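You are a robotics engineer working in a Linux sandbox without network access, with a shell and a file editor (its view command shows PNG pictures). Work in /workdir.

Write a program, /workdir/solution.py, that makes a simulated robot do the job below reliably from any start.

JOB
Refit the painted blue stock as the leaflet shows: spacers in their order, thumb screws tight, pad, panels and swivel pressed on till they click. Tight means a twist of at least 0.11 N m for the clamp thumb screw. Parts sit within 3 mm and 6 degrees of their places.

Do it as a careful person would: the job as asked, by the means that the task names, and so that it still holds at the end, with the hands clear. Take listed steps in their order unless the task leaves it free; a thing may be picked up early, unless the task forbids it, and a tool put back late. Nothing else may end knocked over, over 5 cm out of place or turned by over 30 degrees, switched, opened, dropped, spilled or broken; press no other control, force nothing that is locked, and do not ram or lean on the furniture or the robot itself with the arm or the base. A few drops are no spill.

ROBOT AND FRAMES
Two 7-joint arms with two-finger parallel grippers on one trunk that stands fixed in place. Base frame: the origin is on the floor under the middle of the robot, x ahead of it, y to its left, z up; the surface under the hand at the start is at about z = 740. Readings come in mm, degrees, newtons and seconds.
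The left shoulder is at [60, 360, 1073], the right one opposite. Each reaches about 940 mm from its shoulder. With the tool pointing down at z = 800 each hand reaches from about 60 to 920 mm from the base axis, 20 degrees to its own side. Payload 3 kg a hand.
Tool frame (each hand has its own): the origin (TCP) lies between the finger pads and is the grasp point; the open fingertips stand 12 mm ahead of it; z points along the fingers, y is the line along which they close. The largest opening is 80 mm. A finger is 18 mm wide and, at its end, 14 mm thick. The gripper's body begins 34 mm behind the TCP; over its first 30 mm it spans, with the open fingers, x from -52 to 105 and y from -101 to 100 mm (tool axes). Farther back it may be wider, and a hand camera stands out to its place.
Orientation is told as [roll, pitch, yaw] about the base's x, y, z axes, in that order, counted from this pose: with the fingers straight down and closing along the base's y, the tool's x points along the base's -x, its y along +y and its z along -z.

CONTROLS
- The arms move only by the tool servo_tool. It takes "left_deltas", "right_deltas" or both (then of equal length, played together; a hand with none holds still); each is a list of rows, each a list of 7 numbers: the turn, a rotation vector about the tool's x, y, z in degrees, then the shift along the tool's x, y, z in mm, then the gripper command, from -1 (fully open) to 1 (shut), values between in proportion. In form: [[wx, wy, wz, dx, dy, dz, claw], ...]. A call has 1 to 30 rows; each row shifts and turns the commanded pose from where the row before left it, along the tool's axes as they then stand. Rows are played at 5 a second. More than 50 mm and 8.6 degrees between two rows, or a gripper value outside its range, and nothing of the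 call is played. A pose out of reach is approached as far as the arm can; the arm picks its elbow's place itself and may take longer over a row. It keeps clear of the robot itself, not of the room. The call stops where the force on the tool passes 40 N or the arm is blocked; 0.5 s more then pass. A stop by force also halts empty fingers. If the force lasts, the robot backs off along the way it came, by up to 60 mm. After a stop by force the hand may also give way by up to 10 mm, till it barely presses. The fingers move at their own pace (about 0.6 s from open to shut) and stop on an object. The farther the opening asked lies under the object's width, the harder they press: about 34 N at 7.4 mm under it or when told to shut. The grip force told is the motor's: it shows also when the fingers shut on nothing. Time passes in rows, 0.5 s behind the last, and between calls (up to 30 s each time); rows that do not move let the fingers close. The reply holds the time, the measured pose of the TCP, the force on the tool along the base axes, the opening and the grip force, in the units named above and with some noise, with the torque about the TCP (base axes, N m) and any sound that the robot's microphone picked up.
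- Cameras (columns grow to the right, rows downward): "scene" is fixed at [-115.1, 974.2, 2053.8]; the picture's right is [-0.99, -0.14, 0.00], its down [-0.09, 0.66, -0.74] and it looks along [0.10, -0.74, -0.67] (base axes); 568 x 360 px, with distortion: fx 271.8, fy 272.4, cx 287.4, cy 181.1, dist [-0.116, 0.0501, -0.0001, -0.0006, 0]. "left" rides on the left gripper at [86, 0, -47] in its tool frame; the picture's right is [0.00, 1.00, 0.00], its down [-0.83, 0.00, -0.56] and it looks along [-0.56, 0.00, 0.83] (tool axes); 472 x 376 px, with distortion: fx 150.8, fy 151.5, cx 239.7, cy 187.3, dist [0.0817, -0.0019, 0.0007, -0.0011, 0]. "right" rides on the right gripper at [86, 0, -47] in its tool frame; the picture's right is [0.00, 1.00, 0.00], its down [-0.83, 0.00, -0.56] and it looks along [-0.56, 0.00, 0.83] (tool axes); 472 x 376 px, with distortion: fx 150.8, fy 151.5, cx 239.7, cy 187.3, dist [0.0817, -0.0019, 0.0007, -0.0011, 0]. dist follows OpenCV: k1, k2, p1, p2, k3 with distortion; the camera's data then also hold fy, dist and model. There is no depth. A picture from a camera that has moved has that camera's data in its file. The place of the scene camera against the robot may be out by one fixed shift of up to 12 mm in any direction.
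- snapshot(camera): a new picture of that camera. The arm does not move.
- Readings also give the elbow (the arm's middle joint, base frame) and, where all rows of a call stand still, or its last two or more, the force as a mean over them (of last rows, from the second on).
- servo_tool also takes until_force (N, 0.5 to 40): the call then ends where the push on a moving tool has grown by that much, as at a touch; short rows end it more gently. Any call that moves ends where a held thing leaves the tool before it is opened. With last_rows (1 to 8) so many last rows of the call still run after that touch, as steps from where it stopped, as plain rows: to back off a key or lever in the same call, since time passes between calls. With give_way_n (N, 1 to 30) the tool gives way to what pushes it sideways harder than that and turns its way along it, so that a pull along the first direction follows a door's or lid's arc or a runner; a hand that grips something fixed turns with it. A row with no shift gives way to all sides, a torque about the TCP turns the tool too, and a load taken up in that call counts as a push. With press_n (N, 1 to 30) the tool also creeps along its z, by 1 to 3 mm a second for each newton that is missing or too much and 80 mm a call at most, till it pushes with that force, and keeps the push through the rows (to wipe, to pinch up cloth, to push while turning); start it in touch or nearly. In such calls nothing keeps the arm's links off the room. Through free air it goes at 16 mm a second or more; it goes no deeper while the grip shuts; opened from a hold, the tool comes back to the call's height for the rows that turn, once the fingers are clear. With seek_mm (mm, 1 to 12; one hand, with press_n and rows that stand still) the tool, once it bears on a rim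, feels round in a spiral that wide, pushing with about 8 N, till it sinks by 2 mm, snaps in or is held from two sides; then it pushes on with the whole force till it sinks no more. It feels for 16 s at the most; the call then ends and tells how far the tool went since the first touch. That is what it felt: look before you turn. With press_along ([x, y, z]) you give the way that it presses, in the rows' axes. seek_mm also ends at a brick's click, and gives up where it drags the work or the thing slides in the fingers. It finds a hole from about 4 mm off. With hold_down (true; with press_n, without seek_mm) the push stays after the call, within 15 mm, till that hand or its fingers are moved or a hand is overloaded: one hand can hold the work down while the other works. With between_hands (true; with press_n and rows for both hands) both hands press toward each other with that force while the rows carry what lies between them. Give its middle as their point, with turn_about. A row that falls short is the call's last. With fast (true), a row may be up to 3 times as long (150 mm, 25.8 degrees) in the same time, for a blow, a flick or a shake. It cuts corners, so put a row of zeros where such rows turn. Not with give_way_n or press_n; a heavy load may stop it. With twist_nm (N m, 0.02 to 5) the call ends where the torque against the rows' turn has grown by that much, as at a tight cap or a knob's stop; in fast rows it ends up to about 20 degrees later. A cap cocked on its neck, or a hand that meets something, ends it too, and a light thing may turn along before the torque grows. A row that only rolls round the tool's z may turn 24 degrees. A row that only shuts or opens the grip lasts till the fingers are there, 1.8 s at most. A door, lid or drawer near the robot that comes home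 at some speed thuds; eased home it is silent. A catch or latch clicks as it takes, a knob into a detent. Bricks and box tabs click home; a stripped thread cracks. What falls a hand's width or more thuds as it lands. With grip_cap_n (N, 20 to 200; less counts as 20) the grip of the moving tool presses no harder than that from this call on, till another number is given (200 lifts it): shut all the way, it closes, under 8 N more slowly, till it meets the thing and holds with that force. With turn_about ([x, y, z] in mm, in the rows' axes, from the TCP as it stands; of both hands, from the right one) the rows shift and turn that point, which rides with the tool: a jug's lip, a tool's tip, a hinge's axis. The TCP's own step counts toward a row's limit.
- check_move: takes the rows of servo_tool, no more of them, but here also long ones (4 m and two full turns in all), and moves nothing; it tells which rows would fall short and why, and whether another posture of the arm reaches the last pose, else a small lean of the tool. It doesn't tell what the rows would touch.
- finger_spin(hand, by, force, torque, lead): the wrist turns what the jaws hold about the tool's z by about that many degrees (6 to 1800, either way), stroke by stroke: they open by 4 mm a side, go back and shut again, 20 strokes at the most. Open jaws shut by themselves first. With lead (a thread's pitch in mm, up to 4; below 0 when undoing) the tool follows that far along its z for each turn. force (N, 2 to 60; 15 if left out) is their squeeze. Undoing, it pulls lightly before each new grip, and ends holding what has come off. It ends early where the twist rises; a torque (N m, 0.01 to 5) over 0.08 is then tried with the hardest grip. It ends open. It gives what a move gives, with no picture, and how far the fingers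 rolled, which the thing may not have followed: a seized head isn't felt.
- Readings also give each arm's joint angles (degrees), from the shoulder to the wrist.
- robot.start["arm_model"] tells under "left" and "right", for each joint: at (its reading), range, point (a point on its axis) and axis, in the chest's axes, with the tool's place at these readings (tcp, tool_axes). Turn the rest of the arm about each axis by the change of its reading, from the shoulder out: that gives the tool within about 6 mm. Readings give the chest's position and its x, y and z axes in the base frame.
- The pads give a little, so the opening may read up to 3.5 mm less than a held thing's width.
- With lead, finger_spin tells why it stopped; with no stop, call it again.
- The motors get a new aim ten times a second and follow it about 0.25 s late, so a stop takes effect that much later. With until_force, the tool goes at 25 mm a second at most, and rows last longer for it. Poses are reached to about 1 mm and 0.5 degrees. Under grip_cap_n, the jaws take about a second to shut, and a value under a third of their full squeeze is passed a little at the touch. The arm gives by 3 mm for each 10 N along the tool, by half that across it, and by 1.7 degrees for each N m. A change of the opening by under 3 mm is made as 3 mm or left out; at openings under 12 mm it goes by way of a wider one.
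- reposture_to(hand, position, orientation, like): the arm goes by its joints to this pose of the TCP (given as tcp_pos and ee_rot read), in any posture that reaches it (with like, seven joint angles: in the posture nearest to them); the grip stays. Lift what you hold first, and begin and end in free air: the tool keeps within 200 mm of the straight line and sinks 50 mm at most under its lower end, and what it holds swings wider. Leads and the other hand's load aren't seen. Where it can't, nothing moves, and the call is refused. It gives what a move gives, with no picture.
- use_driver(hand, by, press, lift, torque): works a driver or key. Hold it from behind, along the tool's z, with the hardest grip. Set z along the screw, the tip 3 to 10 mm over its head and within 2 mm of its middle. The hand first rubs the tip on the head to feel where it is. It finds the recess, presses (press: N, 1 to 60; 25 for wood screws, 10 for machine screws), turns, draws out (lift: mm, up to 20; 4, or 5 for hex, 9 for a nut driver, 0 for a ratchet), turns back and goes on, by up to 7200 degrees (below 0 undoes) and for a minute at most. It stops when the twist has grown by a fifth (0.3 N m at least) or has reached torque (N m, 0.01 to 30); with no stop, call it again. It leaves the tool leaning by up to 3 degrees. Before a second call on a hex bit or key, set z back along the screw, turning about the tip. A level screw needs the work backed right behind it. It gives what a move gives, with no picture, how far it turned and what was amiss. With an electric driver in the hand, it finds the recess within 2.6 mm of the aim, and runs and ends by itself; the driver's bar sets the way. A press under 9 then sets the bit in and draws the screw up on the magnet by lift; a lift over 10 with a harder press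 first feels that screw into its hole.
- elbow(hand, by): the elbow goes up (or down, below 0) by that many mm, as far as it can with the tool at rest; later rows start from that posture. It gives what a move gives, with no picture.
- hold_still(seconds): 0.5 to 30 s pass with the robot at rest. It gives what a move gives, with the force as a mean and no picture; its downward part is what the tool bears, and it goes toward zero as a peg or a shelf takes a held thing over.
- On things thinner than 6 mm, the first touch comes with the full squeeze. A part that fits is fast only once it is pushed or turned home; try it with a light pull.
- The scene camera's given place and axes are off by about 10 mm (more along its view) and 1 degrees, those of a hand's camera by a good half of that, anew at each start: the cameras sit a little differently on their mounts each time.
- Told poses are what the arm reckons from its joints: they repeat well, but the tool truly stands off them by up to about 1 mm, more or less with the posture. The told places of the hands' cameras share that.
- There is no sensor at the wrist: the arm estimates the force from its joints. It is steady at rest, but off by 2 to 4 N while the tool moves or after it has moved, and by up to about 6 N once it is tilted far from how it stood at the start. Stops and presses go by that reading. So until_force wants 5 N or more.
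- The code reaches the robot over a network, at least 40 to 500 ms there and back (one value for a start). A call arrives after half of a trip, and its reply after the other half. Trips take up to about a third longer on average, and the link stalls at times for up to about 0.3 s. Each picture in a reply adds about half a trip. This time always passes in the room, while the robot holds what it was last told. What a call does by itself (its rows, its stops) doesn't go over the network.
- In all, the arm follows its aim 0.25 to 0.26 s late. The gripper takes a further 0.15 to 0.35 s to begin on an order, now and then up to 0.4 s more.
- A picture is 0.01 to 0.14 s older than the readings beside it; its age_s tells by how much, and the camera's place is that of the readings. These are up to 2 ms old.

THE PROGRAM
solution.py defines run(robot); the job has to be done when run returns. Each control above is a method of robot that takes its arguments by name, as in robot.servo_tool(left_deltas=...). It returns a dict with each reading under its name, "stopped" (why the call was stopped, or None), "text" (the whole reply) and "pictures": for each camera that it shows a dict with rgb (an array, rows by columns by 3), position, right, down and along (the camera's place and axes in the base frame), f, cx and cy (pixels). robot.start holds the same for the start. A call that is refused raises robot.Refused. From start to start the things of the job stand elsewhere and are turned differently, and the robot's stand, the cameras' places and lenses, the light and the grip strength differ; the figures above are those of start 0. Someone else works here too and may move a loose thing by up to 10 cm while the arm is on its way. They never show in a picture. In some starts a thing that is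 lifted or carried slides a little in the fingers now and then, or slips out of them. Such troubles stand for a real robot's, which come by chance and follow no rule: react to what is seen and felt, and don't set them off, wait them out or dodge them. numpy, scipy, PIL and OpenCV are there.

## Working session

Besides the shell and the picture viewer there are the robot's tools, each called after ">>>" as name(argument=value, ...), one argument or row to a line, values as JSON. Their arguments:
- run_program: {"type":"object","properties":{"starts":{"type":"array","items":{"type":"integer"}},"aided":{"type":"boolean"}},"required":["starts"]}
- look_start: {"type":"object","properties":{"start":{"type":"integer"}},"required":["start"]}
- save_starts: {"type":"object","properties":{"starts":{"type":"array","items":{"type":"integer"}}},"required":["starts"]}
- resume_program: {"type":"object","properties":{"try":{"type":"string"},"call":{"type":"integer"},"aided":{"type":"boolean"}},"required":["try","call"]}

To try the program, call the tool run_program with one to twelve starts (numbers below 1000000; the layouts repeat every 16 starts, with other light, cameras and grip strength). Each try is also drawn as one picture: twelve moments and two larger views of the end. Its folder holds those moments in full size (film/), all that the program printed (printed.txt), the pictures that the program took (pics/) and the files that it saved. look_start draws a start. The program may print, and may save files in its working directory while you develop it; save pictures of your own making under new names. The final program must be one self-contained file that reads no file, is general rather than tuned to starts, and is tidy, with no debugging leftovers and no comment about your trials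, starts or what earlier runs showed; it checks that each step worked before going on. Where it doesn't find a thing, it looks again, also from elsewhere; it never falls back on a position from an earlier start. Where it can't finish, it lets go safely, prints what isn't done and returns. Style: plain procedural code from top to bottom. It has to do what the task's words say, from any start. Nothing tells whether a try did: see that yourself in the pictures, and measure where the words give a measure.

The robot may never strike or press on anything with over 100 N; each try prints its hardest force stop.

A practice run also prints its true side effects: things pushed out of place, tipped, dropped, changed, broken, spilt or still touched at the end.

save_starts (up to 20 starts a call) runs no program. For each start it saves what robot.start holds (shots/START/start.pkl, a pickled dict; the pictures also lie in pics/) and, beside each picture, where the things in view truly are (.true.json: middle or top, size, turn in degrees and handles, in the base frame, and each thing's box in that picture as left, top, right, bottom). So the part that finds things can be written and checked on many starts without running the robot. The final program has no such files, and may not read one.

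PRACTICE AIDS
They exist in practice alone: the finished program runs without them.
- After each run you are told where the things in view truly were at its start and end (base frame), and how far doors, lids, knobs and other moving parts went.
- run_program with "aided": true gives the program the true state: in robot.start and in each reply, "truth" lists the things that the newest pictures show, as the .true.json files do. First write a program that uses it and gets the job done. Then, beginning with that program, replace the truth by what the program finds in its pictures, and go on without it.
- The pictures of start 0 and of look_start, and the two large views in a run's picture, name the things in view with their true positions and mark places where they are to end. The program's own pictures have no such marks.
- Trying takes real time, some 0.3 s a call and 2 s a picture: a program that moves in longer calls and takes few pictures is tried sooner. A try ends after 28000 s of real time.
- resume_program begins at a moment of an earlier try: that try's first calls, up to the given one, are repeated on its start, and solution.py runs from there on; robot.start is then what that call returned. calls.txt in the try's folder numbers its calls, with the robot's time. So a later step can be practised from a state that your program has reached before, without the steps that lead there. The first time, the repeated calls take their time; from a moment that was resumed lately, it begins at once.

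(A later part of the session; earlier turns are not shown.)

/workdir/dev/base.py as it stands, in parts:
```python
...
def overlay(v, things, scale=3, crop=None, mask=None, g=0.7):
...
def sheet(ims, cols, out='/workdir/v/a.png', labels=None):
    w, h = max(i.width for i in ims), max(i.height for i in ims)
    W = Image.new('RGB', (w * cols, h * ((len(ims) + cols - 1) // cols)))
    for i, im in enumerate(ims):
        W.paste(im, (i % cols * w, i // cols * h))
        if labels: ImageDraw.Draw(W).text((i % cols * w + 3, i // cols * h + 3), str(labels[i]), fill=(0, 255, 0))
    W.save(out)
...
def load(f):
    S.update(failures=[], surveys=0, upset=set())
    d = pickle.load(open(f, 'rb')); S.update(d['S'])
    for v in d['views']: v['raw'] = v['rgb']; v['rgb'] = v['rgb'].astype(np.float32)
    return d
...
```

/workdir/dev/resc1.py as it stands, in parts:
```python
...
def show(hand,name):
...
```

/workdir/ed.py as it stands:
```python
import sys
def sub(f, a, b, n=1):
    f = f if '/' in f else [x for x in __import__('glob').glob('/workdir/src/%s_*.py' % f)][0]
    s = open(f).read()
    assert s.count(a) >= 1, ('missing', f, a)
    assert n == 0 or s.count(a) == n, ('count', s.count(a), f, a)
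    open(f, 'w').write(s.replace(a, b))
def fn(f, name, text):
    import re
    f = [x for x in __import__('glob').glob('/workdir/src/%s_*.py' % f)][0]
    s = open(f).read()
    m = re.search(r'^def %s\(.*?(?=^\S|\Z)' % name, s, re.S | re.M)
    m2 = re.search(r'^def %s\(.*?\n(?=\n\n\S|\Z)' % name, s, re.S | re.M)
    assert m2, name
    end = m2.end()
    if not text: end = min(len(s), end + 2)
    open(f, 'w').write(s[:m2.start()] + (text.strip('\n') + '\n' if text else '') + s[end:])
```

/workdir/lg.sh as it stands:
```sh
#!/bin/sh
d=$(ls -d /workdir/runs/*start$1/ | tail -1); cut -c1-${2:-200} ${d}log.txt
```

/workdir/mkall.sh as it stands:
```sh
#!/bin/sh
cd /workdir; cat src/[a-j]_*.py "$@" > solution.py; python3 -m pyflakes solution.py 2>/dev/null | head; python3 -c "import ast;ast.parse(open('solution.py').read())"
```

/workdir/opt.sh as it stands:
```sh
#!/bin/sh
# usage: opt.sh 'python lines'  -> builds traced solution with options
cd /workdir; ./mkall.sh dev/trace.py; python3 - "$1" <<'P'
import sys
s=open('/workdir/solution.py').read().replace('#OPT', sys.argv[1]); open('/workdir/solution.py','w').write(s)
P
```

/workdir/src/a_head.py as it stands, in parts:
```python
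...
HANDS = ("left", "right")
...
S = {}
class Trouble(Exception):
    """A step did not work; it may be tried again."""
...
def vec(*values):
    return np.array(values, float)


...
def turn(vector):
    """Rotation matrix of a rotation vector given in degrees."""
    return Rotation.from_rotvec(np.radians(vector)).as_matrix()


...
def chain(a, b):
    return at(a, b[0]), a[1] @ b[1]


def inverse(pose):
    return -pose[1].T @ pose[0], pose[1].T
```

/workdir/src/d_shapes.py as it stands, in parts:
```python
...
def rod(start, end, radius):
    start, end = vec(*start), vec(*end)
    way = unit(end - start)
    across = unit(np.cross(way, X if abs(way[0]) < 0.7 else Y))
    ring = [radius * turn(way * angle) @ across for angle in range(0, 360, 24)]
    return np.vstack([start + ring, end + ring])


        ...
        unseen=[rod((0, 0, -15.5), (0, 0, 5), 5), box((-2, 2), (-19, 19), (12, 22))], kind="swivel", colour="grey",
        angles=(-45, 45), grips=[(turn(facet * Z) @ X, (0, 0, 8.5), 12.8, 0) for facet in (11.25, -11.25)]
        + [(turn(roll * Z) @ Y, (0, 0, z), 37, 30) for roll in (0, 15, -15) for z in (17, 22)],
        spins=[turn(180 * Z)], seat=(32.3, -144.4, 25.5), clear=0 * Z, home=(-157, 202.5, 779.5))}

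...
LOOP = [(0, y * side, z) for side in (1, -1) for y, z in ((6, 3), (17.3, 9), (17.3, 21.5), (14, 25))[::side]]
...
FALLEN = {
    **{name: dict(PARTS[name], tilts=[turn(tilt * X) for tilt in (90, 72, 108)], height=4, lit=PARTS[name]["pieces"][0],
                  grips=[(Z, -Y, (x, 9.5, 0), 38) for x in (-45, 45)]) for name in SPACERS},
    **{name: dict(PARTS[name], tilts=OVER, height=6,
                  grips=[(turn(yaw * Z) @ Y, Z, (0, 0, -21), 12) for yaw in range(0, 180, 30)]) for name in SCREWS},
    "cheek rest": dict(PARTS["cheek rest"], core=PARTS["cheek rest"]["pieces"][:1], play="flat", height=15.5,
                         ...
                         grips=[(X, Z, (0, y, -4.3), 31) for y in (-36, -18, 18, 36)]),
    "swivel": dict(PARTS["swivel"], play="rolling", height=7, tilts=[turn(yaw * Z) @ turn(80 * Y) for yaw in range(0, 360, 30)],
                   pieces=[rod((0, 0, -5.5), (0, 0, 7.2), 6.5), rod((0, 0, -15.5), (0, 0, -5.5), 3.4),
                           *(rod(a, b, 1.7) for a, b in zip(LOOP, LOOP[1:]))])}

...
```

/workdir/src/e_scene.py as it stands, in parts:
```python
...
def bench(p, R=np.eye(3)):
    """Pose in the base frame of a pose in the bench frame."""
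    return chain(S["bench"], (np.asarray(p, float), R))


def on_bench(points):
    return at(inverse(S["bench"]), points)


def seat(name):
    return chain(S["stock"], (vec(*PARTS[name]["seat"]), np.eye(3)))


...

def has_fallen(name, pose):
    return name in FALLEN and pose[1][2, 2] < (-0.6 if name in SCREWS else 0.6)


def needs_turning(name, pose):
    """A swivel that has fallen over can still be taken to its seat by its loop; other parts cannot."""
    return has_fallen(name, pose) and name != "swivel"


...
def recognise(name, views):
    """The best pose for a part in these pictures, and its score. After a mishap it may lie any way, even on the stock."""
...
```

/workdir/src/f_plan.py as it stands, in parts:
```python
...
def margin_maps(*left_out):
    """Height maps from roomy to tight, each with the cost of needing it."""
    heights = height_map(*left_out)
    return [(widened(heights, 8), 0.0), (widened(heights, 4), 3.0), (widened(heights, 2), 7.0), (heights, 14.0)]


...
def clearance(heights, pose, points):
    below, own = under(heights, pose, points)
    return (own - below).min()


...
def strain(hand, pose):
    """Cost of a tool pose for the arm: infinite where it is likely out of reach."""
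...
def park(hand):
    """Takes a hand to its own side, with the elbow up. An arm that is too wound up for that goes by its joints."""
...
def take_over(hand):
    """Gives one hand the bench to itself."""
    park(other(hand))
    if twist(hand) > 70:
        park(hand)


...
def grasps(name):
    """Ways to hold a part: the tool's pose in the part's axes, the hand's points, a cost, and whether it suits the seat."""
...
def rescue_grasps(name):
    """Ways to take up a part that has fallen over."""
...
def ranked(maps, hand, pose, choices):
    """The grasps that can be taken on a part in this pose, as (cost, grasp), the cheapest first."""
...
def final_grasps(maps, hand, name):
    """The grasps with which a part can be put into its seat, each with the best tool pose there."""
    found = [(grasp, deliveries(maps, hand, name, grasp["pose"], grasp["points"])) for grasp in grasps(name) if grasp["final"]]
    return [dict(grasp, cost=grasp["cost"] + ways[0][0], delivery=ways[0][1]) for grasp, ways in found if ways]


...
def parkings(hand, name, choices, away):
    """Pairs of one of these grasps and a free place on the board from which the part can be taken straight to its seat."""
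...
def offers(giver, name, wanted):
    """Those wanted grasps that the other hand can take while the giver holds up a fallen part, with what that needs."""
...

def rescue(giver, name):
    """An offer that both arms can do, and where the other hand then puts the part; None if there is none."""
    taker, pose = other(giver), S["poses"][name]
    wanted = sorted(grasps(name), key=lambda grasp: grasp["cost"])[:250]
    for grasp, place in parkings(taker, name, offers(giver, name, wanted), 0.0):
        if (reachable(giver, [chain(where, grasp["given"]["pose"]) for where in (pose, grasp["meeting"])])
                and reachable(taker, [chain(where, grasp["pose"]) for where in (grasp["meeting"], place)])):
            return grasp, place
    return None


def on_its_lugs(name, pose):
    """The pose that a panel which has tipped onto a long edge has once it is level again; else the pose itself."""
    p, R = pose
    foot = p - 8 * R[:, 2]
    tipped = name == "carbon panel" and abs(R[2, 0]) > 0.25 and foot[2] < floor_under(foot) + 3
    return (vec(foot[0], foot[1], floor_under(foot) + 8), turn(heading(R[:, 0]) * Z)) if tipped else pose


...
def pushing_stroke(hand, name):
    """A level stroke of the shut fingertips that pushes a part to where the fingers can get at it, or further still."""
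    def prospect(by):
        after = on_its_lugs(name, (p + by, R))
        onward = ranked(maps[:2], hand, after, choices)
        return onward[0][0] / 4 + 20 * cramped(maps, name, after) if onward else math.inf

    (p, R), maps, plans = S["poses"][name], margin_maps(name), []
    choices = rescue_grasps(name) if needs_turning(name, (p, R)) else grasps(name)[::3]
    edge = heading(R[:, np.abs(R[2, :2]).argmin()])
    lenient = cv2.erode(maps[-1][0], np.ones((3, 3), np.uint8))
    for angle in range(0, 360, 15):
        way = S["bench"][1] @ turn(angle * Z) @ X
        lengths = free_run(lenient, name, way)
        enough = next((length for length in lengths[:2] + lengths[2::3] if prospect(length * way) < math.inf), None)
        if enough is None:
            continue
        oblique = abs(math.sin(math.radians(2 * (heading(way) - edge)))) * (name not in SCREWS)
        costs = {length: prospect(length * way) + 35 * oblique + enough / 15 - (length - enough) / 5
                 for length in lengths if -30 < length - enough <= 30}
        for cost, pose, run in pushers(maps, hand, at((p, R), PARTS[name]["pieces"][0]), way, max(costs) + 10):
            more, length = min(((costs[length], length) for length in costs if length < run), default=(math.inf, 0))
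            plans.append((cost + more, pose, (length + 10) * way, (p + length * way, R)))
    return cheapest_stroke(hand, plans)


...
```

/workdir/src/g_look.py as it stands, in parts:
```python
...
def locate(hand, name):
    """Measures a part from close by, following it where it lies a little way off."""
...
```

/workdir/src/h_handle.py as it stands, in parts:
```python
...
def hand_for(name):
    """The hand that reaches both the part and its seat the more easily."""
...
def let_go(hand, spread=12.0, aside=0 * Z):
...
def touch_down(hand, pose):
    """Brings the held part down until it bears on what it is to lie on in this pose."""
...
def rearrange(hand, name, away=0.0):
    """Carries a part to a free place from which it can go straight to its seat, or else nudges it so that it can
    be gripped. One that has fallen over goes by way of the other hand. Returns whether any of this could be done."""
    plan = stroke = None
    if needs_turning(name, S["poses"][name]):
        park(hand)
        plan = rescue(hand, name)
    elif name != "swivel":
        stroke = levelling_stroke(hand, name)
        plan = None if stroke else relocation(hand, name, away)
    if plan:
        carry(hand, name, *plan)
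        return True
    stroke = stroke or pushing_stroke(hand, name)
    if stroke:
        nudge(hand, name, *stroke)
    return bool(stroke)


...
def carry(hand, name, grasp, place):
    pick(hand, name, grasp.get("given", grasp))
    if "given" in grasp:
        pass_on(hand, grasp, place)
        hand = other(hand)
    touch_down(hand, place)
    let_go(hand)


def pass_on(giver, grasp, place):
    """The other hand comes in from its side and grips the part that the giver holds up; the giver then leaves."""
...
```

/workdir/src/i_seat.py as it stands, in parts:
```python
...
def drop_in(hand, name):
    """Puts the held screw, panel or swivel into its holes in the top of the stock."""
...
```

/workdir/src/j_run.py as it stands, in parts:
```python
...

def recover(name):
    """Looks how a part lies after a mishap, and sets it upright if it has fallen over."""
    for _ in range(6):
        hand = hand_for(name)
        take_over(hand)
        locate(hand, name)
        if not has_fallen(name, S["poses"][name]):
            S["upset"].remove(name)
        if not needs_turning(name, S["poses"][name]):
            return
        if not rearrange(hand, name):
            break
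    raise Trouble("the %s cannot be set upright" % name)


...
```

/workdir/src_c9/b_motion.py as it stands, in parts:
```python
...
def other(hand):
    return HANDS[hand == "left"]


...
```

```bash
cd /workdir && ./lg.sh 47 190 | grep -v "score -\?0.[01]" | uniq -f2 | head -90; cat /tmp/r3.txt
```

```text
 238   238 PART white spacer real 54
 238   238   recover white spacer
 241   245       SHORT right [-2.2 -0.7 -1.1] at [ 563.8 -437.7  832.9] [0.1, 0.1, 0.2] J [-12.9, 18.3, 3.8, 135.3, -2.6, 26.6, -7.1] F [ 0.  -1.2 -1.8]
 252   252    fit white spacer score 0.58 at [-130.3 -474.3  755.8] yaw -0.4 tilt 89.8 | err [ 0.2  0.  -0.2] true yaw 0.0 tilt 180 pics [1]
 252   252    fit white spacer score 0.41 at [-114.2 -474.5  756.5] yaw -0.3 tilt 89.9 | err [16.4 -0.2  0.5] true yaw 0.0 tilt 180 pics [1]
 255   257   carry white spacer to [-140.  -355.   771.2] yaw -180
 255   257   pick right white spacer cost 2.0 lean [-0.2 -0.5] yaw -0 at [-45.   11.5   0. ] cant None
 259   271     shut on 38.2 miss [ 0.1 -0.2  0.1] F [ 1.3 -0.1 -0.7] J [-5.9, 18.5, 1.4, 155.4, -5.6, 5.6, 1.3]
 260   272    picked w 38.2
 260   272   pass_on right taker at [20.  0. 20.] z [-0.4  0.  -0.9] to [-140.  -355.   771.2]
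 268   290     shut on 7.2 miss [ 0.2 -0.2  0.2] F [-1.1  1.9 -1.3] J [-2.4, 13.1, 29.5, 122.4, 46.2, 59.3, -32.7]
 273   302   passed [-2.4, 13.1, 29.5, 122.4, 46.2, 59.2, -32.6] [-19.3, -17.5, -0.6, 148.9, -0.3, 48.5, -19.7]
 280   314      feel left [ -0.  -0. -21.] went 13.5 at [-139.9 -335.7  792.8] F [ 0.6  1.4 -0.5] stop
 284   322       SHORT left [ 1.3 -0.5  2.8] at [ 451.3  499.5 1002.8] [0.1, 0.1, -0.1] J [-14.9, -17.6, -4.7, 148.5, -2.0, 49.1, -18.2] F [-0.5  0.3 -0.2]
 297   332    fit white spacer score 0.77 at [-139.6 -354.3  772.2] yaw 90.4 tilt 0.4 | err [-0.2  1.   1.2] true yaw 90.0 tilt 90 pics [5]
 297   332    fit white spacer score 0.77 at [-139.6 -354.4  772.2] yaw -89.6 tilt 0.4 | err [-0.2  1.   1.2] true yaw 90.0 tilt 90 pics [5]
 297   332   recover carbon panel
 307   345    fit carbon panel score 0.41 at [  -3.9 -251.9  751.8] yaw -89.0 tilt 0.4 | err [-0.5 -0.5 -7.6] true yaw 1.0 tilt 180 pics [8]
 307   345    fit carbon panel score 0.62 at [  -3.9 -251.9  763.1] yaw 91.0 tilt 179.6 | err [-0.5 -0.4  2.5] true yaw 1.0 tilt 180 pics [8]
 308   351       SHORT left [-2.   0.  -3.1] at [448.  500.  996.9] [-0.3, -0.3, 0.2] J [-16.0, -17.6, -4.0, 149.6, -1.1, 47.8, -18.9] F [-0.2  0.3  0.5]
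 310   352   nudge carbon panel from [  64.9 -248.   770.9] (array([ 12., -16.,   0.]), -89.95013304010948) by [-60.   -0.1   0. ]
 319   376      feel left [-60.   -0.1   0. ] went 59.6 at [   5.3 -247.5  771.6] F [ 0.3 -0.2  0.2] 
 334   388    fit carbon panel score 0.42 at [ -61.6 -250.5  764.3] yaw 89.0 tilt 176.4 | err [-0.3 -0.1  3.7] true yaw -1.0 tilt 180 pics [11]
 334   388    fit carbon panel score 0.28 at [ -61.6 -251.2  753.1] yaw 89.0 tilt 3.9 | err [-0.3 -0.8 -6.3] true yaw -1.0 tilt 180 pics [11]
 334   388    fit carbon panel score 0.42 at [ -61.6 -250.5  764.3] yaw -91.0 tilt 176.4 | err [-0.3 -0.1  3.7] true yaw -1.0 tilt 180 pics [11]
 338   398   carry carbon panel to [-140.  145.  760.] yaw 45
 338   398   pick left carbon panel cost 7.0 lean [ -3.8 -30. ] yaw 180 at [ 0.  20.  -7.8] cant None
 339   406       SHORT left [-2.5 -0.6 -1.7] at [ 541.2 -157.9  831.5] [3.7, 29.9, -179.2] J [34.6, 41.7, 14.9, 100.3, -66.5, 30.1, -79.6] F [-0.9  0.4 -0.7]
 347   415     shut on 30.8 miss [ 0.4 -0.3  0.3] F [0.3 0.4 0.1] J [37.0, 48.9, 11.2, 96.1, -71.9, 26.6, -73.5]
 348   416    picked w 30.8
 348   416   pass_on left taker at [  0.  -15.   11.5] z [ 0.  0. -1.] to [-140.  145.  760.]
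 357   435     shut on 31.3 miss [0.1 0.2 0.2] F [ 0.5 -1.5 -2.1] J [21.4, 14.1, 1.4, 134.4, 101.2, 65.0, -147.9]
 362   443   passed [-144.2, 29.1, 125.2, 146.9, -29.2, 55.1, 2.8] [21.3, 14.0, 1.4, 134.5, 101.2, 65.0, -148.0]
 365   448    inhand carbon panel shift [-0.3  0.6 -2.4] turn [ 4.5 -1.   0. ] w 31.1 at [-140.5  145.2  813.5] yaw -44.9 tilt 4.6 | err [ 0.4  1.5 -0.9] true yaw -135.0 tilt 4 pic 15
 371   457      feel right [ -0.  -0. -21.] went 15.5 at [-149.   133.8  768.8] F [-0.3 -0.3 -0.7] stop
 389   481    fit carbon panel score 0.52 at [-140.6  143.   760.6] yaw -45.2 tilt 0.5 | err [-0.6 -0.7  1.2] true yaw -135.0 tilt 0 pics [16]
 389   481    fit carbon panel score 0.20 at [-140.6  142.9  771.9] yaw 134.8 tilt 179.5 | err [-0.6 -0.8 11.3] true yaw -135.0 tilt 0 pics [16]
 389   481   recover swivel
 401   493    fit swivel score 0.31 at [-104.8   65.4  761. ] yaw 165.1 tilt 71.5 | err [-0.4  0.4 -0.2] true yaw 35.0 tilt 72 pics [19]
 414   514    stock [  0.8   0.8 784.5] yaw 0.0 err [-0.1  0.3 -0.5] yaw 0.0
 426   523    fit white spacer score 0.75 at [-139.6 -354.5  772.2] yaw -89.5 tilt 0.4 | err [-0.2  0.8  1.2] true yaw 90.0 tilt 90 pics [25]
 427   523   pick right white spacer cost 14.9 lean [0.1 0.4] yaw 90 at [ 0.  0. 20.] cant 0
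 431   530     shut on 7.0 miss [-0.2 -0.2 -0.1] F [-0.1  0.7 -0.2] J [-15.9, 19.6, 23.8, 146.7, -26.0, 17.7, -58.9]
 432   531    picked w 7.0
 436   540      feel right [ -0.  -0. -21.] went 14.2 at [   3.  -214.2  791.8] F [ 1.  -0.4  0. ] stop
 437   541      press right 12 at [   3.4 -213.8  791.7] F [-0.5 -1.5 11.7]
 442   547      feel right [-0.  11.5 -0. ] went 11.8 at [   2.3 -199.8  805.1] F [-0.7 -1.4 -1. ] 
 443   550      feel right [-0. 22. -0.] went 15.8 at [   2.6 -184.   805.3] F [ 0.1 -2.5 -0.9] stop
 451   564      feel right [-0.  33.4 -0. ] went 25.0 at [   2.7 -185.1  795.4] F [ 0.  -1.5 -0.9] stop
 465   575    stock [  0.6   2.3 784.5] yaw 0.2 err [-0.3  0.8 -0.5] yaw 0.0
 465   575    fit white spacer score 0.92 at [   2.8 -169.   784.2] yaw 0.3 tilt 0.1 | err [0.  0.4 0.2] true yaw -180.0 tilt 90 pics [29]
 465   575   home white spacer
 465   575 PART carbon panel real 245
 465   575   recover swivel
 479   587    fit swivel score 0.33 at [-104.8   65.2  760.8] yaw 164.8 tilt 70.9 | err [-0.3  0.3 -0.3] true yaw 35.0 tilt 72 pics [32]
 479   587    fit swivel score 0.33 at [-104.8   65.2  760.8] yaw 164.7 tilt 71.0 | err [-0.3  0.3 -0.3] true yaw 35.0 tilt 72 pics [32]
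 491   602    stock [  0.1   1.2 784.9] yaw 0.1 err [-0.8 -0.3 -0.1] yaw 0.0
 503   610    fit carbon panel score 0.51 at [-140.6  143.1  760.6] yaw -45.1 tilt 2.0 | err [-0.6 -0.6  1.2] true yaw -135.0 tilt 0 pics [38]
 504   610   pick left carbon panel cost 1.9 lean [ 6.7 -4. ] yaw -135 at [ 0.   0.  11.5] cant 0
 509   621     shut on 31.1 miss [-0.5  0.2 -0.4] F [-0.3  0.3  0.9] J [-5.1, 23.3, 16.2, 143.4, -50.4, 17.5, -76.8]
 510   623    picked w 31.1
 515   628    inhand carbon panel shift [ 0.2 -0.1  0.8] turn [-1.   0.2 -0.1] w 31.1 at [ 24.2 -46.3 823.3] yaw -0.1 tilt 1.4 | err [ 0.3 -0.8 -0.1] true yaw -90.0 tilt 1 pic 42
 518   632      feel left [ -0.   -0.  -13.5] went 9.6 at [ 24.8 -46.5 818. ] F [1.  0.7 0.2] stop
 523   641      feel left [ -0.  -0. -16.] went 9.5 at [ 24.9 -46.7 827. ] F [ 0.3  0.6 -0.9] stop
 524   642      press left 14 at [ 24.9 -46.9 826.7] F [-4.3  4.5 15.6]
 525   644      press left 22 at [ 24.9 -47.  826.6] F [-6.9  6.3 21.8]
 526   644       heard: snap
 526   645      press left 26 at [ 24.4 -46.6 825.6] F [-10.7   7.   24.7]
 539   655    stock [  0.6   1.  785.1] yaw 0.2 err [-1.3 -0.6  0.1] yaw 0.0
 539   655    fit carbon panel score 0.69 at [ 25.  -46.2 804.7] yaw 0.4 tilt 0.4 | err [-0.8 -0.8  0.3] true yaw -90.0 tilt 0 pics [43]
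 539   655   home carbon panel
 539   655 PART swivel real 293
 539   655   recover swivel
 551   662    fit swivel score 0.30 at [-104.8   65.2  761.2] yaw 166.1 tilt 71.7 | err [-0.4  0.3 -0. ] true yaw 35.0 tilt 72 pics [46]
 551   662    fit swivel score 0.30 at [-104.8   65.2  761.2] yaw 166.2 tilt 71.8 | err [-0.4  0.3 -0. ] true yaw 35.0 tilt 72 pics [46]
 563   681    stock [  0.3   0.8 785. ] yaw 0.2 err [-1.6 -0.7  0. ] yaw 0.0
 575   690    fit swivel score 0.29 at [-104.9   65.3  761.2] yaw 167.3 tilt 72.2 | err [-0.4  0.4 -0.1] true yaw 35.0 tilt 72 pics [52]
 575   690    fit swivel score 0.29 at [-104.9   65.3  761.2] yaw 167.1 tilt 72.3 | err [-0.4  0.4 -0.1] true yaw 35.0 tilt 72 pics [52]
 587   708    fit rubber panel score 0.69 at [-138.1   68.3  760.2] yaw 71.2 tilt 24.5 | err [-0.3 -0.7  0.1] true yaw 161.0 tilt 25 pics [55]
 588   708   carry rubber panel to [ 60. 170. 760.] yaw 45
 588   708   pick left rubber panel cost 10.9 lean [0.5 2. ] yaw -19 at [ 0.  8. 12.] cant 0
 593   733     shut on 54.5 miss [ 0.1  0.1 -0. ] F [-0.1  0.5  0.6] J [16.3, 23.7, 7.2, 140.1, -8.9, 18.7, 12.5]
 594   734    picked w 54.5
 598   740    inhand rubber panel shift [-0.1  0.   0.1] turn [-0.1  1.7 -0. ] w 54.5 at [ 59.7 169.3 824.6] yaw -45.0 tilt 1.4 | err [ 0.6 -0.2  0.7] true yaw 45.0 tilt 0 pic 59
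 600   746      feel left [ -0.  -0. -21.] went 14.7 at [ 65.8 175.8 772.1] F [-0.3  0.1  0.5] stop
 615   761    fit swivel score 0.44 at [-113.4   67.4  759.6] yaw 16.7 tilt 90.7 | err [-0.1  0.1  0.5] true yaw 19.0 tilt 90 pics [60]
 616   776       SHORT left [ 2.1  0.6 -1.3] at [452.1 500.6 998.7] [-0.2, -0.3, -0.1] J [-3.2, -17.8, -16.8, 148.7, -6.3, 48.4, -15.1] F [-0.4 -0.3 -0.1]
 630   788    fit cheek rest score 0.42 at [-122.3  -70.7  771.1] yaw -152.2 tilt 0.5 | err [0.3 1.3 0.3] true yaw 118.0 tilt 0 pics [63]
 631   788   nudge cheek rest from [-85.1 -49.3 782.6] (array([ 0., -0.,  0.]), 120.04986695989054) by [-43.3 -25.    0. ]
 636   815      feel right [-43.3 -25.    0. ] went 48.9 at [-127.4  -73.9  781.9] F [ 1.4  0.7 -0.4] 
048_start10/fit035 cheek rest old 0.24 [ -98.13 -213.15  769.61] tilt 4 -> (array([-111.45, -230.7 ,  771.25]), '1', '0.26')
050_start10/fit055 cheek rest old 0.33 [-121.77 -170.69  771.56] tilt 4 -> (array([-133.57, -174.03,  771.39]), '3', '0.24')
050_start10/fit071 cheek rest old 0.26 [-120.66 -138.14  769.42] tilt 2 -> (array([-135.91, -150.27,  771.06]), '2', '0.25')
053_start17/fit029 cheek rest old 0.24 [ -85.47 -223.38  771.46] tilt 8 -> (array([ -91.56, -218.19,  771.55]), '8', '0.28')
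057_start24/fit080 cheek rest old 0.34 [-123.74  -46.45  777.83] tilt 4 -> (array([-123.43,  -44.97,  773.87]), '122', '0.43')
057_start33/fit026 cheek rest old 0.29 [ -73.99 -239.43  771.54] tilt 2 -> (array([ -86.86, -228.88,  771.39]), '0', '0.29')
restche 83 [0.98 1.02 1.07 1.18 1.25]
```

```bash
cd /workdir && python3 - <<'E'
from ed import *
sub('d','''        + [(turn(roll * Z) @ Y, (0, 0, z), 37, 30) for roll in (0, 15, -15) for z in (17, 22)],
''','''        + [(Y, (x, 0, 15), 37, 30) for x in (-5, 5)],
''')
E
ls runs/067_start47/ | tr '\n' ' '; cat > dev/t5.py <<'E'
exec(open('/workdir/dev/base.py').read())
reachable=lambda h,p: True
ims=[]
for f in sorted(glob.glob('/workdir/runs/067_start47/fit*.pkl')):
    d=load(f); name=d['name']
    if name!='swivel' or int(f[-7:-4])<58: continue
    pose=S['poses'][name]=d['result'][0]; print(f[-10:],on_bench(pose[0]),pose[1][2])
    if not ims: ims=[overlay(v,[(FALLEN[name],pose)],4,(400,400)) for v in d['views']]
    for hand in HANDS:
        maps=margin_maps(name); fg=final_grasps(maps,hand,name); r=ranked(maps,hand,pose,fg)
        print('  ',hand,len(fg),len([g for g in fg if g['width']>30]),len(r),r and (r[0][0],r[0][1]['pose'][0]))
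    t=time.time(); s=pushing_stroke('left',name); print('   stroke',s and s[1],time.time()-t)
sheet(ims,3)
E
python3 dev/t5.py
```

```text
calls.txt film film.png fit001.pkl fit005.pkl fit008.pkl fit011.pkl fit016.pkl fit019.pkl fit025.pkl fit029.pkl fit032.pkl fit038.pkl fit043.pkl fit046.pkl fit052.pkl fit055.pkl fit060.pkl fit063.pkl fit067.pkl fit077.pkl fit083.pkl fit093.pkl fit099.pkl hand015.pkl hand042.pkl hand059.pkl log.txt pics printed.txt solution.py state0238.pkl state0465.pkl state0539.pkl state0655.pkl state0725.pkl survey076.pkl survey092.pkl fit060.pkl [-63.56  60.21 808.13] [-0.93 -0.05  0.36]
   left 636 436 15 (np.float64(51.52700013845195), array([-7.3 ,  0.  , 20.54]))
   right 780 480 0 []
   stroke [-48.29 -12.98   0.  ] 22.036271572113037
fit067.pkl [-70.72  62.94 808.98] [-0.98  0.    0.22]
   left 636 436 12 (np.float64(57.19768476742113), array([-8. ,  0. , 20.2]))
   right 780 480 0 []
   stroke [-50.    -0.04   0.  ] 21.103455781936646
fit077.pkl [-63.08  53.62 803.1 ] [-0.93 -0.05  0.36]
   left 636 436 0 []
   right 780 480 0 []
   stroke [-30.05  51.94   0.  ] 7.482635021209717
fit083.pkl [-67.54 -68.87 812.1 ] [-1.    0.    0.05]
   left 644 440 2 (np.float64(69.7695324436265), array([-8.65,  0.  , 19.76]))
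   right 804 480 4 (np.float64(59.825490872485425), array([-7.44,  0.  , 18.17]))
   stroke [-48.29 -12.98   0.  ] 24.004496574401855
fit093.pkl [-63.14  53.51 802.85] [-0.94 -0.09  0.32]
   left 644 440 0 []
   right 804 480 0 []
   stroke [-30.05  51.94   0.  ] 8.902308940887451
fit099.pkl [-66.81 -72.25 808.69] [-0.93 -0.14  0.33]
   left 648 444 0 []
   right 804 480 0 []
   stroke [-48.31  12.9    0.  ] 12.183558702468872
```

View /workdir/v/a.png

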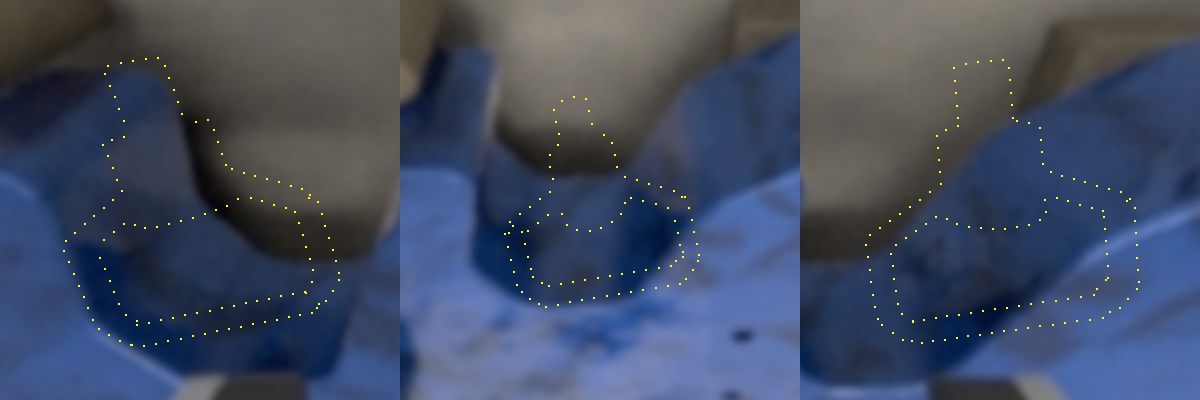

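```bash
cd /workdir && sed -i "s/pose=S\['poses'\]\[name\]=d\['result'\]\[0\]; print(f\[-10:\],/pose,sc=recognise(name,d['views']); S['poses'][name]=pose; print(f[-10:],'%.2f vs %.2f'%(sc,d['result'][1]),/" dev/t5.py && python3 dev/t5.py; tail -n +91 runs/067_start47/log.txt | grep -v "score -\?0.0" | grep "swivel" | cut -c1-150 | tail -22
```

```text
fit060.pkl 0.44 vs 0.02 [-113.31   67.4   759.45] [-0.95 -0.32 -0.01]
   left 636 436 0 []
   right 780 480 0 []
   stroke None 0.27808618545532227
fit067.pkl 0.45 vs 0.02 [-113.41   67.34  759.63] [-0.95 -0.32 -0.  ]
   left 636 436 0 []
   right 780 480 0 []
   stroke None 0.30509424209594727
fit077.pkl 0.41 vs 0.02 [-113.23   67.31  759.29] [-0.95 -0.31  0.  ]
   left 636 436 0 []
   right 780 480 0 []
   stroke None 0.2979884147644043
fit083.pkl 0.45 vs 0.05 [-113.28   67.36  759.45] [-0.95 -0.31 -0.  ]
   left 644 440 0 []
   right 804 480 0 []
   stroke None 0.2999720573425293
fit093.pkl 0.41 vs 0.02 [-113.4    67.32  759.76] [-0.95 -0.31  0.  ]
   left 644 440 0 []
   right 804 480 0 []
   stroke None 0.39404773712158203
fit099.pkl 0.44 vs 0.05 [-113.4    67.34  759.89] [-0.95 -0.32 -0.02]
   left 648 444 0 []
   right 804 480 0 []
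   stroke None 0.3369896411895752
 653   831    fit swivel score 0.45 at [-113.4   67.4  759.5] yaw 19.1 tilt 90.0 | err [-0.2  0.1  0.5] true yaw 19.0 tilt 90 pics [67]
 653   831    far swivel score 0.13 at [-118.7 -121.8  764.2] yaw -71.1 tilt 0.2 | err [  -3.5 -194.5   10.9] true yaw 19.0 tilt 90 pics [67]
 653   831    fit swivel score 0.45 at [-113.3   67.4  759.6] yaw 18.6 tilt 90.2 | err [-0.2  0.1  0.6] true yaw 19.0 tilt 90 pics [67]
 653   831 TROUBLE <run_path>.Trouble: the swivel cannot be gripped for its seat ['f', 'refit', 'bring', 'fetch']
 655   845 PART swivel real 443
 685   870   recover swivel
 699   884    fit swivel score 0.41 at [-113.2   67.3  759.3] yaw 20.2 tilt 89.7 | err [-0.   0.   0.3] true yaw 19.0 tilt 90 pics [77]
 699   884    far swivel score 0.14 at [-118.8 -120.8  764.8] yaw -72.2 tilt 0.4 | err [  -3.6 -193.5   11.5] true yaw 19.0 tilt 90 pics [77]
 699   884    fit swivel score 0.42 at [-113.2   67.3  759.4] yaw 19.6 tilt 89.9 | err [-0.   0.   0.4] true yaw 19.0 tilt 90 pics [77]
 723   909    fit swivel score 0.44 at [-113.3   67.3  759.5] yaw 19.0 tilt 90.0 | err [-0.1  0.   0.5] true yaw 19.0 tilt 90 pics [83]
 723   909    fit swivel score 0.19 at [-116.1 -125.4  764.4] yaw -85.6 tilt 0.2 | err [  -0.9 -198.    11.1] true yaw 19.0 tilt 90 pics [83]
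 723   909    fit swivel score 0.44 at [-113.3   67.3  759.5] yaw 18.5 tilt 90.2 | err [-0.1  0.   0.5] true yaw 19.0 tilt 90 pics [83]
 723   909 TROUBLE <run_path>.Trouble: the swivel cannot be gripped for its seat ['f', 'refit', 'bring', 'fetch']
 725   924 PART swivel real 495
 754   948   recover swivel
 767   959    fit swivel score 0.41 at [-113.4   67.3  759.8] yaw 19.0 tilt 90.0 | err [-0.2  0.   0.8] true yaw 19.0 tilt 90 pics [93]
 767   959    far swivel score 0.20 at [-116.3 -125.2  764.3] yaw -86.5 tilt 0.5 | err [  -1.2 -197.9   11. ] true yaw 19.0 tilt 90 pics [93]
 767   959    fit swivel score 0.41 at [-113.5   67.3  760.1] yaw 16.5 tilt 90.8 | err [-0.3 -0.   1. ] true yaw 19.0 tilt 90 pics [93]
 791   985    fit swivel score 0.44 at [-113.3   67.3  759.8] yaw 17.9 tilt 90.5 | err [-0.2  0.   0.7] true yaw 19.0 tilt 90 pics [99]
 791   985    fit swivel score 0.19 at [-116.1 -125.3  764.4] yaw -86.4 tilt 0.2 | err [  -0.9 -197.9   11.1] true yaw 19.0 tilt 90 pics [99]
 791   985    fit swivel score 0.44 at [-113.3   67.3  759.8] yaw 17.6 tilt 90.6 | err [-0.2  0.   0.7] true yaw 19.0 tilt 90 pics [99]
 791   985 TROUBLE <run_path>.Trouble: the swivel cannot be gripped for its seat ['f', 'refit', 'bring', 'fetch']
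```

View /workdir/v/a.png

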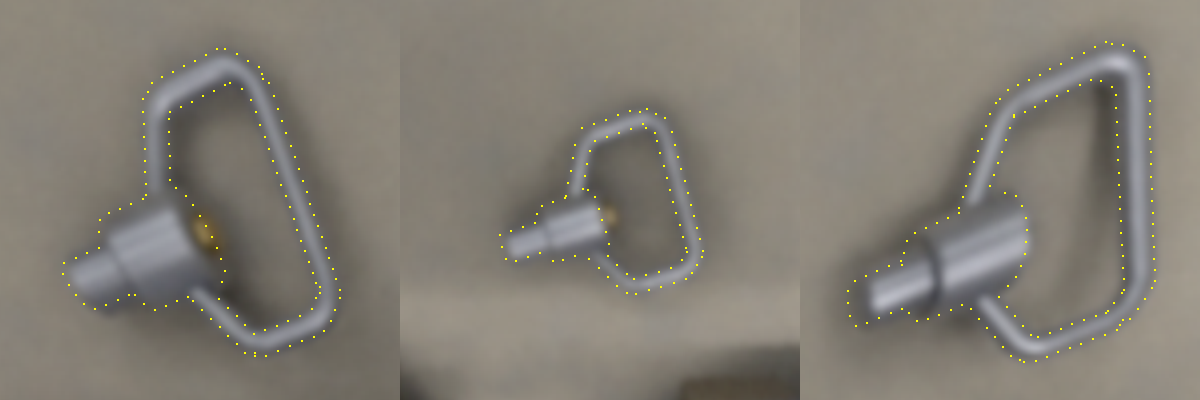

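```bash
cd /workdir && python3 - <<'E'
from ed import *
sub('d','''        angles=(-45, 45), grips=[(turn(facet * Z) @ X, (0, 0, 8.5), 12.8, 0) for facet in (11.25, -11.25)]
        + [(Y, (x, 0, 15), 37, 30) for x in (-5, 5)],
''','''        grips=[(turn(facet * Z) @ X, (0, 0, 8.5), 12.8, 0) for facet in (11.25, -11.25)] + [(Y, (0, 0, 22), 37, 30)],
        angles=(0, 0), ''')
sub('d','''angles=(0, 0),         spins=[turn(180 * Z)], seat=(32.3''','''angles=(0, 0), spins=[turn(180 * Z)], seat=(32.3''')
sub('d','''                           *(rod(a, b, 1.7) for a, b in zip(LOOP, LOOP[1:]))])}''','''                           *(rod(a, b, 1.7) for a, b in zip(LOOP, LOOP[1:]))],
                   grips=[(R @ Y, R @ X, R @ vec(-7.5, 0, -8.5), 12.8) for R in (turn(roll * Z) for roll in (0, -18, 18))])}''')
sub('d','''turn(yaw * Z) @ turn(80 * Y) for yaw in range(0, 360, 30)''','''turn(yaw * Z) @ turn(85 * Y) for yaw in range(0, 360, 30)''')
fn('e','needs_turning','')
sub('e','''def has_fallen(name, pose):
''','''def has_fallen(name, pose):
    """Whether a part in this pose lies on its face or its back, where no grip suits its seat."""
''')
fn('f','rescue','''
def rescue(giver, name):
    """An offer that both arms can do, and where the other hand then puts the part; None if there is none.

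    The swivel, which stands up only in a hole, goes straight to its seat.
    """
    taker, pose = other(giver), S["poses"][name]
    if name == "swivel":
        found = offers(giver, name, final_grasps(margin_maps(name), taker, name))[:12]
        plans = [(grasp, chain(grasp["delivery"], inverse(grasp["pose"]))) for grasp in found]
    else:
        plans = parkings(taker, name, offers(giver, name, sorted(grasps(name), key=lambda grasp: grasp["cost"])[:250]), 0.0)
    for grasp, place in plans:
        if (reachable(giver, [chain(where, grasp["given"]["pose"]) for where in (pose, grasp["meeting"])])
                and reachable(taker, [chain(where, grasp["pose"]) for where in (grasp["meeting"], place)])):
            return grasp, place
    return None
''')
sub('f','''needs_turning(name, (p, R))''','''has_fallen(name, (p, R))''')
fn('j','recover','''
def recover(name):
    """Looks how a part lies after a mishap, and sets it upright if it has fallen over."""
    for _ in range(6):
        hand = hand_for(name)
        take_over(hand)
        locate(hand, name)
        if not has_fallen(name, S["poses"][name]):
            return S["upset"].remove(name)
        if not rearrange(hand, name):
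            break
    raise Trouble("the %s cannot be set upright" % name)
''')
sub('h','''    plan = stroke = None
    if needs_turning(name, S["poses"][name]):
        park(hand)
        plan = rescue(hand, name)
    elif name != "swivel":
''','''    if has_fallen(name, S["poses"][name]):
        park(hand)
        stroke, plan = None, rescue(hand, name)
    else:
''')
sub('h','''        hand = other(hand)
    touch_down(hand, place)
    let_go(hand)
''','''        hand = other(hand)
    if name == "swivel":
        return drop_in(hand, name)
    touch_down(hand, place)
    let_go(hand)
''')
E
grep -n "needs_turning" src/*.py; cat > dev/t6.py <<'E'
exec(open('/workdir/dev/resc1.py').read().split("if __name__")[0])
d=load('/workdir/runs/067_start47/fit099.pkl'); name='swivel'
S['poses'][name]=pose=recognise(name,d['views'])[0]
for hand in HANDS: show(hand,name)
for yaw in (60,150,240):
    S['poses'][name]=(bench(vec(-130,-180,759.3))[0],turn(yaw*Z)@pose[1]); show(hand_for(name),name)
E
python3 dev/t6.py | cut -c1-200| grep -v "^ *\["
```

```text
swivel left [-113.39   67.33  759.86] giver grasps 2 offers 0 of 780 0 0 s
    stroke ((array([513.71, 150.38, 772.27]), array([[-0.26,  0.97,  0.  ],
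swivel right [-113.39   67.33  759.86] giver grasps 2 offers 10 of 780 0 0 s
     right [-10.94  -3.55  -8.5 ] 12.8 z [0.95 0.31 0.  ] lean (array([45.,  0., -0.]), 90.0) wrist -66
     left [ 0.  0. 22.] 37 z [ 0.  0. -1.] lean (array([-45.,  -0.,   0.]), -108.0) wrist -84
     cost 46.1 place [  32.85 -143.54  810.09]
swivel left [-130.  -180.   759.3] giver grasps 20 offers 10 of 780 1 1 s
     left [-10.94  -3.55  -8.5 ] 12.8 z [0.95 0.31 0.  ] lean (array([-45.,  -0.,   0.]), -90.0) wrist -66
     right [ 0.  0. 22.] 37 z [ 0.  0. -1.] lean (array([45., -0.,  0.]), 72.0) wrist -48
     cost 49.9 place [  32.85 -143.54  810.09]
swivel left [-130.  -180.   759.3] giver grasps 12 offers 0 of 780 0 0 s
    stroke ((array([496.83, -81.  , 768.61]), array([[ 0.24,  0.96,  0.12],
swivel left [-130.  -180.   759.3] giver grasps 0 offers 0 of 780 0 0 s
    stroke ((array([479.34, -85.37, 768.61]), array([[ 0.24,  0.96,  0.12],
```

```bash
cd /workdir && python3 - <<'E'
from ed import *
sub('d','''angles=(0, 0), spins=[turn(180 * Z)], seat=(32.3''','''angles=(-30, 30), spins=[turn(180 * Z)], seat=(32.3''')
E
cat >> dev/t6.py <<'E'
S['poses'][name]=(bench(vec(-130,-180,759.3))[0],turn(60*Z)@pose[1])
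maps=margin_maps(name)
for g in rescue_grasps(name)[:200]:
    if g['style'][-1]==0 and g['jaws']>25:
        P=chain(S['poses'][name],g['pose']); print(g['pose'][0],P[1][:,2],clearance(maps[-1][0],P,g['points']),strain('left',P))
print([n for n in S['poses']], on_bench(S['poses']['cheek rest'][0]))
E
python3 dev/t6.py | cut -c1-200| grep -v "^  *\["
```

```text
swivel left [-113.39   67.33  759.86] giver grasps 2 offers 6 of 780 1 1 s
     left [-10.94  -3.55  -8.5 ] 12.8 z [0.95 0.31 0.  ] lean (array([-51.27,  29.6 ,   0.  ]), 70.11576607125596) wrist 89
     right [ 1.    0.   23.73] 37 z [-0.5   0.   -0.87] lean (array([ 51.27, -29.6 ,   0.  ]), 39.4346650443586) wrist -11
     cost 59.2 place [  32.85 -143.54  810.09]
swivel right [-113.39   67.33  759.86] giver grasps 2 offers 88 of 780 1 1 s
     right [-10.94  -3.55  -8.5 ] 12.8 z [0.95 0.31 0.  ] lean (array([45.,  0., -0.]), 90.0) wrist -66
     left [ 0.  0. 22.] 37 z [ 0.  0. -1.] lean (array([-45.,  -0.,   0.]), -108.0) wrist -84
     cost 46.1 place [  32.85 -143.54  810.09]
swivel left [-130.  -180.   759.3] giver grasps 20 offers 100 of 780 5 4 s
     left [-10.94  -3.55  -8.5 ] 12.8 z [0.95 0.31 0.  ] lean (array([-45.,  -0.,   0.]), -90.0) wrist -66
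     right [ 0.  0. 22.] 37 z [ 0.  0. -1.] lean (array([45., -0.,  0.]), 72.0) wrist -48
     cost 49.9 place [  32.85 -143.54  810.09]
swivel left [-130.  -180.   759.3] giver grasps 12 offers 19 of 780 1 1 s
     left [-8.97 -2.91 -7.98] 12.8 z [ 0.92  0.3  -0.26] lean (array([-48.23,   0.  ,   0.  ]), -83.16501164532232) wrist -60
     right [ 0.  0. 22.] 37 z [-0.38  0.   -0.92] lean (array([48.23, -0.  ,  0.  ]), 72.51883636556524) wrist -49
     cost 51.9 place [  32.85 -143.54  810.09]
swivel left [-130.  -180.   759.3] giver grasps 0 offers 0 of 780 0 0 s
    stroke ((array([479.34, -85.37, 768.61]), array([[ 0.24,  0.96,  0.12],
[-7.5  0.  -8.5] [ 0.07  0.31 -0.95] -6.087638247364794 1.8882658422082614
[-9.5  0.  -8.5] [ 0.07  0.31 -0.95] -4.189771908219996 1.8854091606497625
[-11.5   0.   -8.5] [ 0.07  0.31 -0.95] -2.2919055690751975 1.8825557270877862
[-7.5  0.  -8.5] [ 0.07  0.31 -0.95] -6.087638247364794 1.5324685015369919
[-9.5  0.  -8.5] [ 0.07  0.31 -0.95] -4.189771908219996 1.5324685015369919
[-11.5   0.   -8.5] [ 0.07  0.31 -0.95] -2.2919055690751975 1.5324685015369919
[-7.13  2.32 -8.5 ] [ 0.12  0.58 -0.81] -31.444371386005514 3.124761079448185
[-9.04  2.94 -8.5 ] [ 0.12  0.58 -0.81] -29.834192855962556 3.1200640564185353
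[-10.94   3.55  -8.5 ] [ 0.12  0.58 -0.81] -28.22401432591971 3.1153775508104253
[-7.13  2.32 -8.5 ] [ 0.12  0.58 -0.81] -31.444371386005514 3.2720927518910674
[-9.04  2.94 -8.5 ] [ 0.12  0.58 -0.81] -29.834192855962556 3.2767897749207178
[-10.94   3.55  -8.5 ] [ 0.12  0.58 -0.81] -28.22401432591971 3.2814762805288273
[-7.13 -2.32 -8.5 ] [ 0.01  0.   -1.  ] 2.114951853349453 0.7561578604467925
[-9.04 -2.94 -8.5 ] [ 0.01  0.   -1.  ] 4.114729621108268 0.7560001519118084
[-10.94  -3.55  -8.5 ] [ 0.01  0.   -1.  ] 6.114507388867196 0.7558424360695913
['grey spacer', 'orange spacer', 'recoil pad', 'cheek rest', 'first thumb screw', 'second thumb screw', 'swivel', 'white spacer', 'carbon panel', 'rubber panel'] [-155.97  -90.14  771.06]
```

```bash
cd /workdir && cat >> dev/t6.py <<'E'
print('====')
for c,g in ranked(maps,'left',S['poses'][name],rescue_grasps(name))[:8]:
    P=chain(S['poses'][name],g['pose']); print('%.1f'%c,g['cost'],g['pose'][0],g['jaws'],[round(float(clearance(m,P,g['points'])),1) for m,_ in maps])
E
python3 dev/t6.py | sed -n '/====/,$p'
```

```text
====
7.1 0.0 [-7.13 -2.32 -8.5 ] 26.8 [-13.0, -13.0, 2.1, 2.1]
9.1 2.0 [-9.04 -2.94 -8.5 ] 26.8 [-11.0, -11.0, 4.1, 4.1]
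11.1 4.0 [-10.94  -3.55  -8.5 ] 26.8 [-9.0, -9.0, 6.1, 6.1]
11.8 4.0 [-10.94  -3.55  -8.5 ] 26.8 [-9.0, -9.0, 1.2, 6.1]
12.1 9.0 [-7.13 -2.32 -8.5 ] 20.8 [-13.0, 2.1, 2.1, 2.1]
14.1 11.0 [-9.04 -2.94 -8.5 ] 20.8 [-11.0, 4.1, 4.1, 4.1]
14.8 0.0 [-7.13 -2.32 -8.5 ] 26.8 [-13.0, -13.0, -2.8, 2.1]
16.1 13.0 [-10.94  -3.55  -8.5 ] 20.8 [-9.0, 6.1, 6.1, 6.1]
```

```bash
cd /workdir && cat > fl.sh <<'E'
#!/bin/sh
# filtered log
./lg.sh $1 ${2:-170} | grep -v "score -\?0.[01]\|SHORT\|  far " | uniq -f2
E
chmod +x fl.sh; ./opt.sh "RESUME=['067_start47/state0655']; ORDER=('swivel',); MAXTRY=2"
```

```text
(no output)
```

>>> resume_program(
  try="067_start47",
  call=655,
  aided=true,
)

```text
start 47: the program ran to its end; ended at 1008 s after 137 calls; force stops 0; side effects: none; picture: runs/068_start47/film.png
truly, at the start (base frame, mm): white butt spacer middle [635.0, -314.0, 771.0], turned 0.0 degrees; grey butt spacer middle [635.0, -209.0, 771.0], turned 0.0 degrees; orange butt spacer middle [635.0, -262.0, 771.0], turned 0.0 degrees; blue cheek rest middle [480.0, 9.0, 771.0], turned 118.0 degrees; black recoil pad middle [635.0, -368.0, 771.0], turned 0.0 degrees; clamp thumb screw middle [592.0, 301.0, 766.0], turned -168.0 degrees; clamp thumb screw middle [504.0, 348.0, 766.0], turned -15.0 degrees; carbon side panel middle [746.0, 376.0, 755.0], turned 41.0 degrees; rubber grip panel middle [484.0, 162.0, 762.0], turned 160.0 degrees; push button swivel middle [469.0, 295.0, 784.0], turned 0.0 degrees; blue butt stock middle [626.0, 93.0, 785.0], turned -90.0 degrees; beige work board middle [580.0, 20.0, 764.0], turned -90.0 degrees; stock leaflet middle [908.0, 17.0, 873.0], turned -84.0 degrees
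truly, at the end (base frame, mm): white butt spacer middle [628.0, -78.0, 784.0], turned 180.0 degrees; grey butt spacer middle [635.0, -209.0, 771.0], turned 0.0 degrees; orange butt spacer middle [635.0, -262.0, 771.0], turned 0.0 degrees; blue cheek rest middle [450.0, -10.0, 771.0], turned 120.0 degrees; black recoil pad middle [635.0, -368.0, 771.0], turned 0.0 degrees; clamp thumb screw middle [592.0, 301.0, 766.0], turned -168.0 degrees; clamp thumb screw middle [504.0, 348.0, 766.0], turned -15.0 degrees; carbon side panel middle [651.0, 46.0, 805.0], turned -90.0 degrees; rubber grip panel middle [685.0, 263.0, 762.0], turned 45.0 degrees; push button swivel middle [659.0, -52.0, 815.0], turned 88.0 degrees; blue butt stock middle [627.0, 94.0, 785.0], turned -90.0 degrees; beige work board middle [580.0, 20.0, 764.0], turned -90.0 degrees; stock leaflet middle [908.0, 17.0, 873.0], turned -84.0 degrees
done
```

```bash
cd /workdir && ./fl.sh 47 | head -60
```

```text
 655   845   survey
 685   874    leaflet [186. -88.   0.] 6.0 score 0.62
 685   874 PART swivel real 245
 685   874   recover swivel
 698   885    fit swivel score 0.43 at [-108.7   69.   759.1] yaw -161.0 tilt 89.5 | err [0.4 0.6 0.1] true yaw 20.0 tilt 90 pics [8]
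 698   885    fit swivel score 0.44 at [-108.7   68.9  759.1] yaw -160.8 tilt 89.6 | err [0.3 0.6 0.1] true yaw 20.0 tilt 90 pics [8]
 702   897   carry swivel to [  32.9 -143.6  810.2] yaw -90
 702   897   pick left swivel cost 4.0 lean [ 1.6 -3.1] yaw -69 at [-10.9   3.6  -8.5] cant None
 707   905     shut on 12.2 miss [ 0.1  0.5 -0.2] F [-0.2  0.3 -0.1] J [10.2, 27.8, 11.0, 134.9, -26.5, 17.1, -24.0]
 708   906    picked w 12.2
 708   906   pass_on left taker at [ 1.   0.  23.7] z [-0.5  0.  -0.9] to [  32.9 -143.6  810.2]
 715   924     shut on 35.5 miss [0.5 0.1 0.2] F [ 3.2 -1.3 -2.3] J [33.5, 2.1, 5.4, 137.2, 132.1, 24.0, -166.5]
 719   931   passed [-34.1, -18.2, 14.3, 148.9, 6.0, 49.1, -24.6] [33.5, 2.2, 5.4, 137.3, 132.2, 24.0, -166.5]
 725   937    inhand swivel shift [ 0.  -0.  -0.4] turn [-0.1 -0.1  0.1] w 35.3 at [  33.5 -143.5  832.3] yaw 180.0 tilt 0.2 | err [-0.2 -0.1  1. ] true yaw 88.0 tilt 1 p
 730   943      feel right [ -0.   -0.  -13.5] went 4.2 at [  32.1 -143.9  840.9] F [ 0.7  0.4 -0.4] stop
 737   950      feel right [ -0.   -0.  -13.5] went 3.0 at [  32.2 -142.8  842.1] F [0.8 0.2 0.6] stop
 740   953      feel right [ -0.   -0.  -13.5] went 3.8 at [  31.6 -144.1  841.3] F [ 1.  -1.  -1.8] stop
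 744   958      feel right [ -0.   -0.  -13.5] went 11.4 at [  32.9 -144.4  833.7] F [-0.3 -0.1  4. ] 
 745   958       heard: snap
 745   960      press right 12 at [  32.5 -144.1  833. ] F [-2.1 -0.5  9.5]
 766   982    fit swivel score 0.42 at [  32.7 -144.1  809.9] yaw 178.6 tilt 0.4 | err [-1.1  0.4  0.6] true yaw 88.0 tilt 0 pics [13]
 778   997    stock [  0.6   0.4 784.5] yaw -0.1 err [-1.3 -1.1 -0.5] yaw 0.0
 790  1005    stock [  0.7   0.4 784.4] yaw -0.1 err [-1.1 -1.1 -0.6] yaw 0.0
 790  1005    fit swivel score 0.46 at [  33.  -143.6  809.1] yaw -3.3 tilt 0.6 | err [-0.7  0.9 -0.2] true yaw 88.0 tilt 0 pics [19]
 790  1005   home swivel
 791  1008 END real 327
 792  1008 FINAL swivel [-0.3 -1.6 -1.2] yaw 178.0 tilt 0
```

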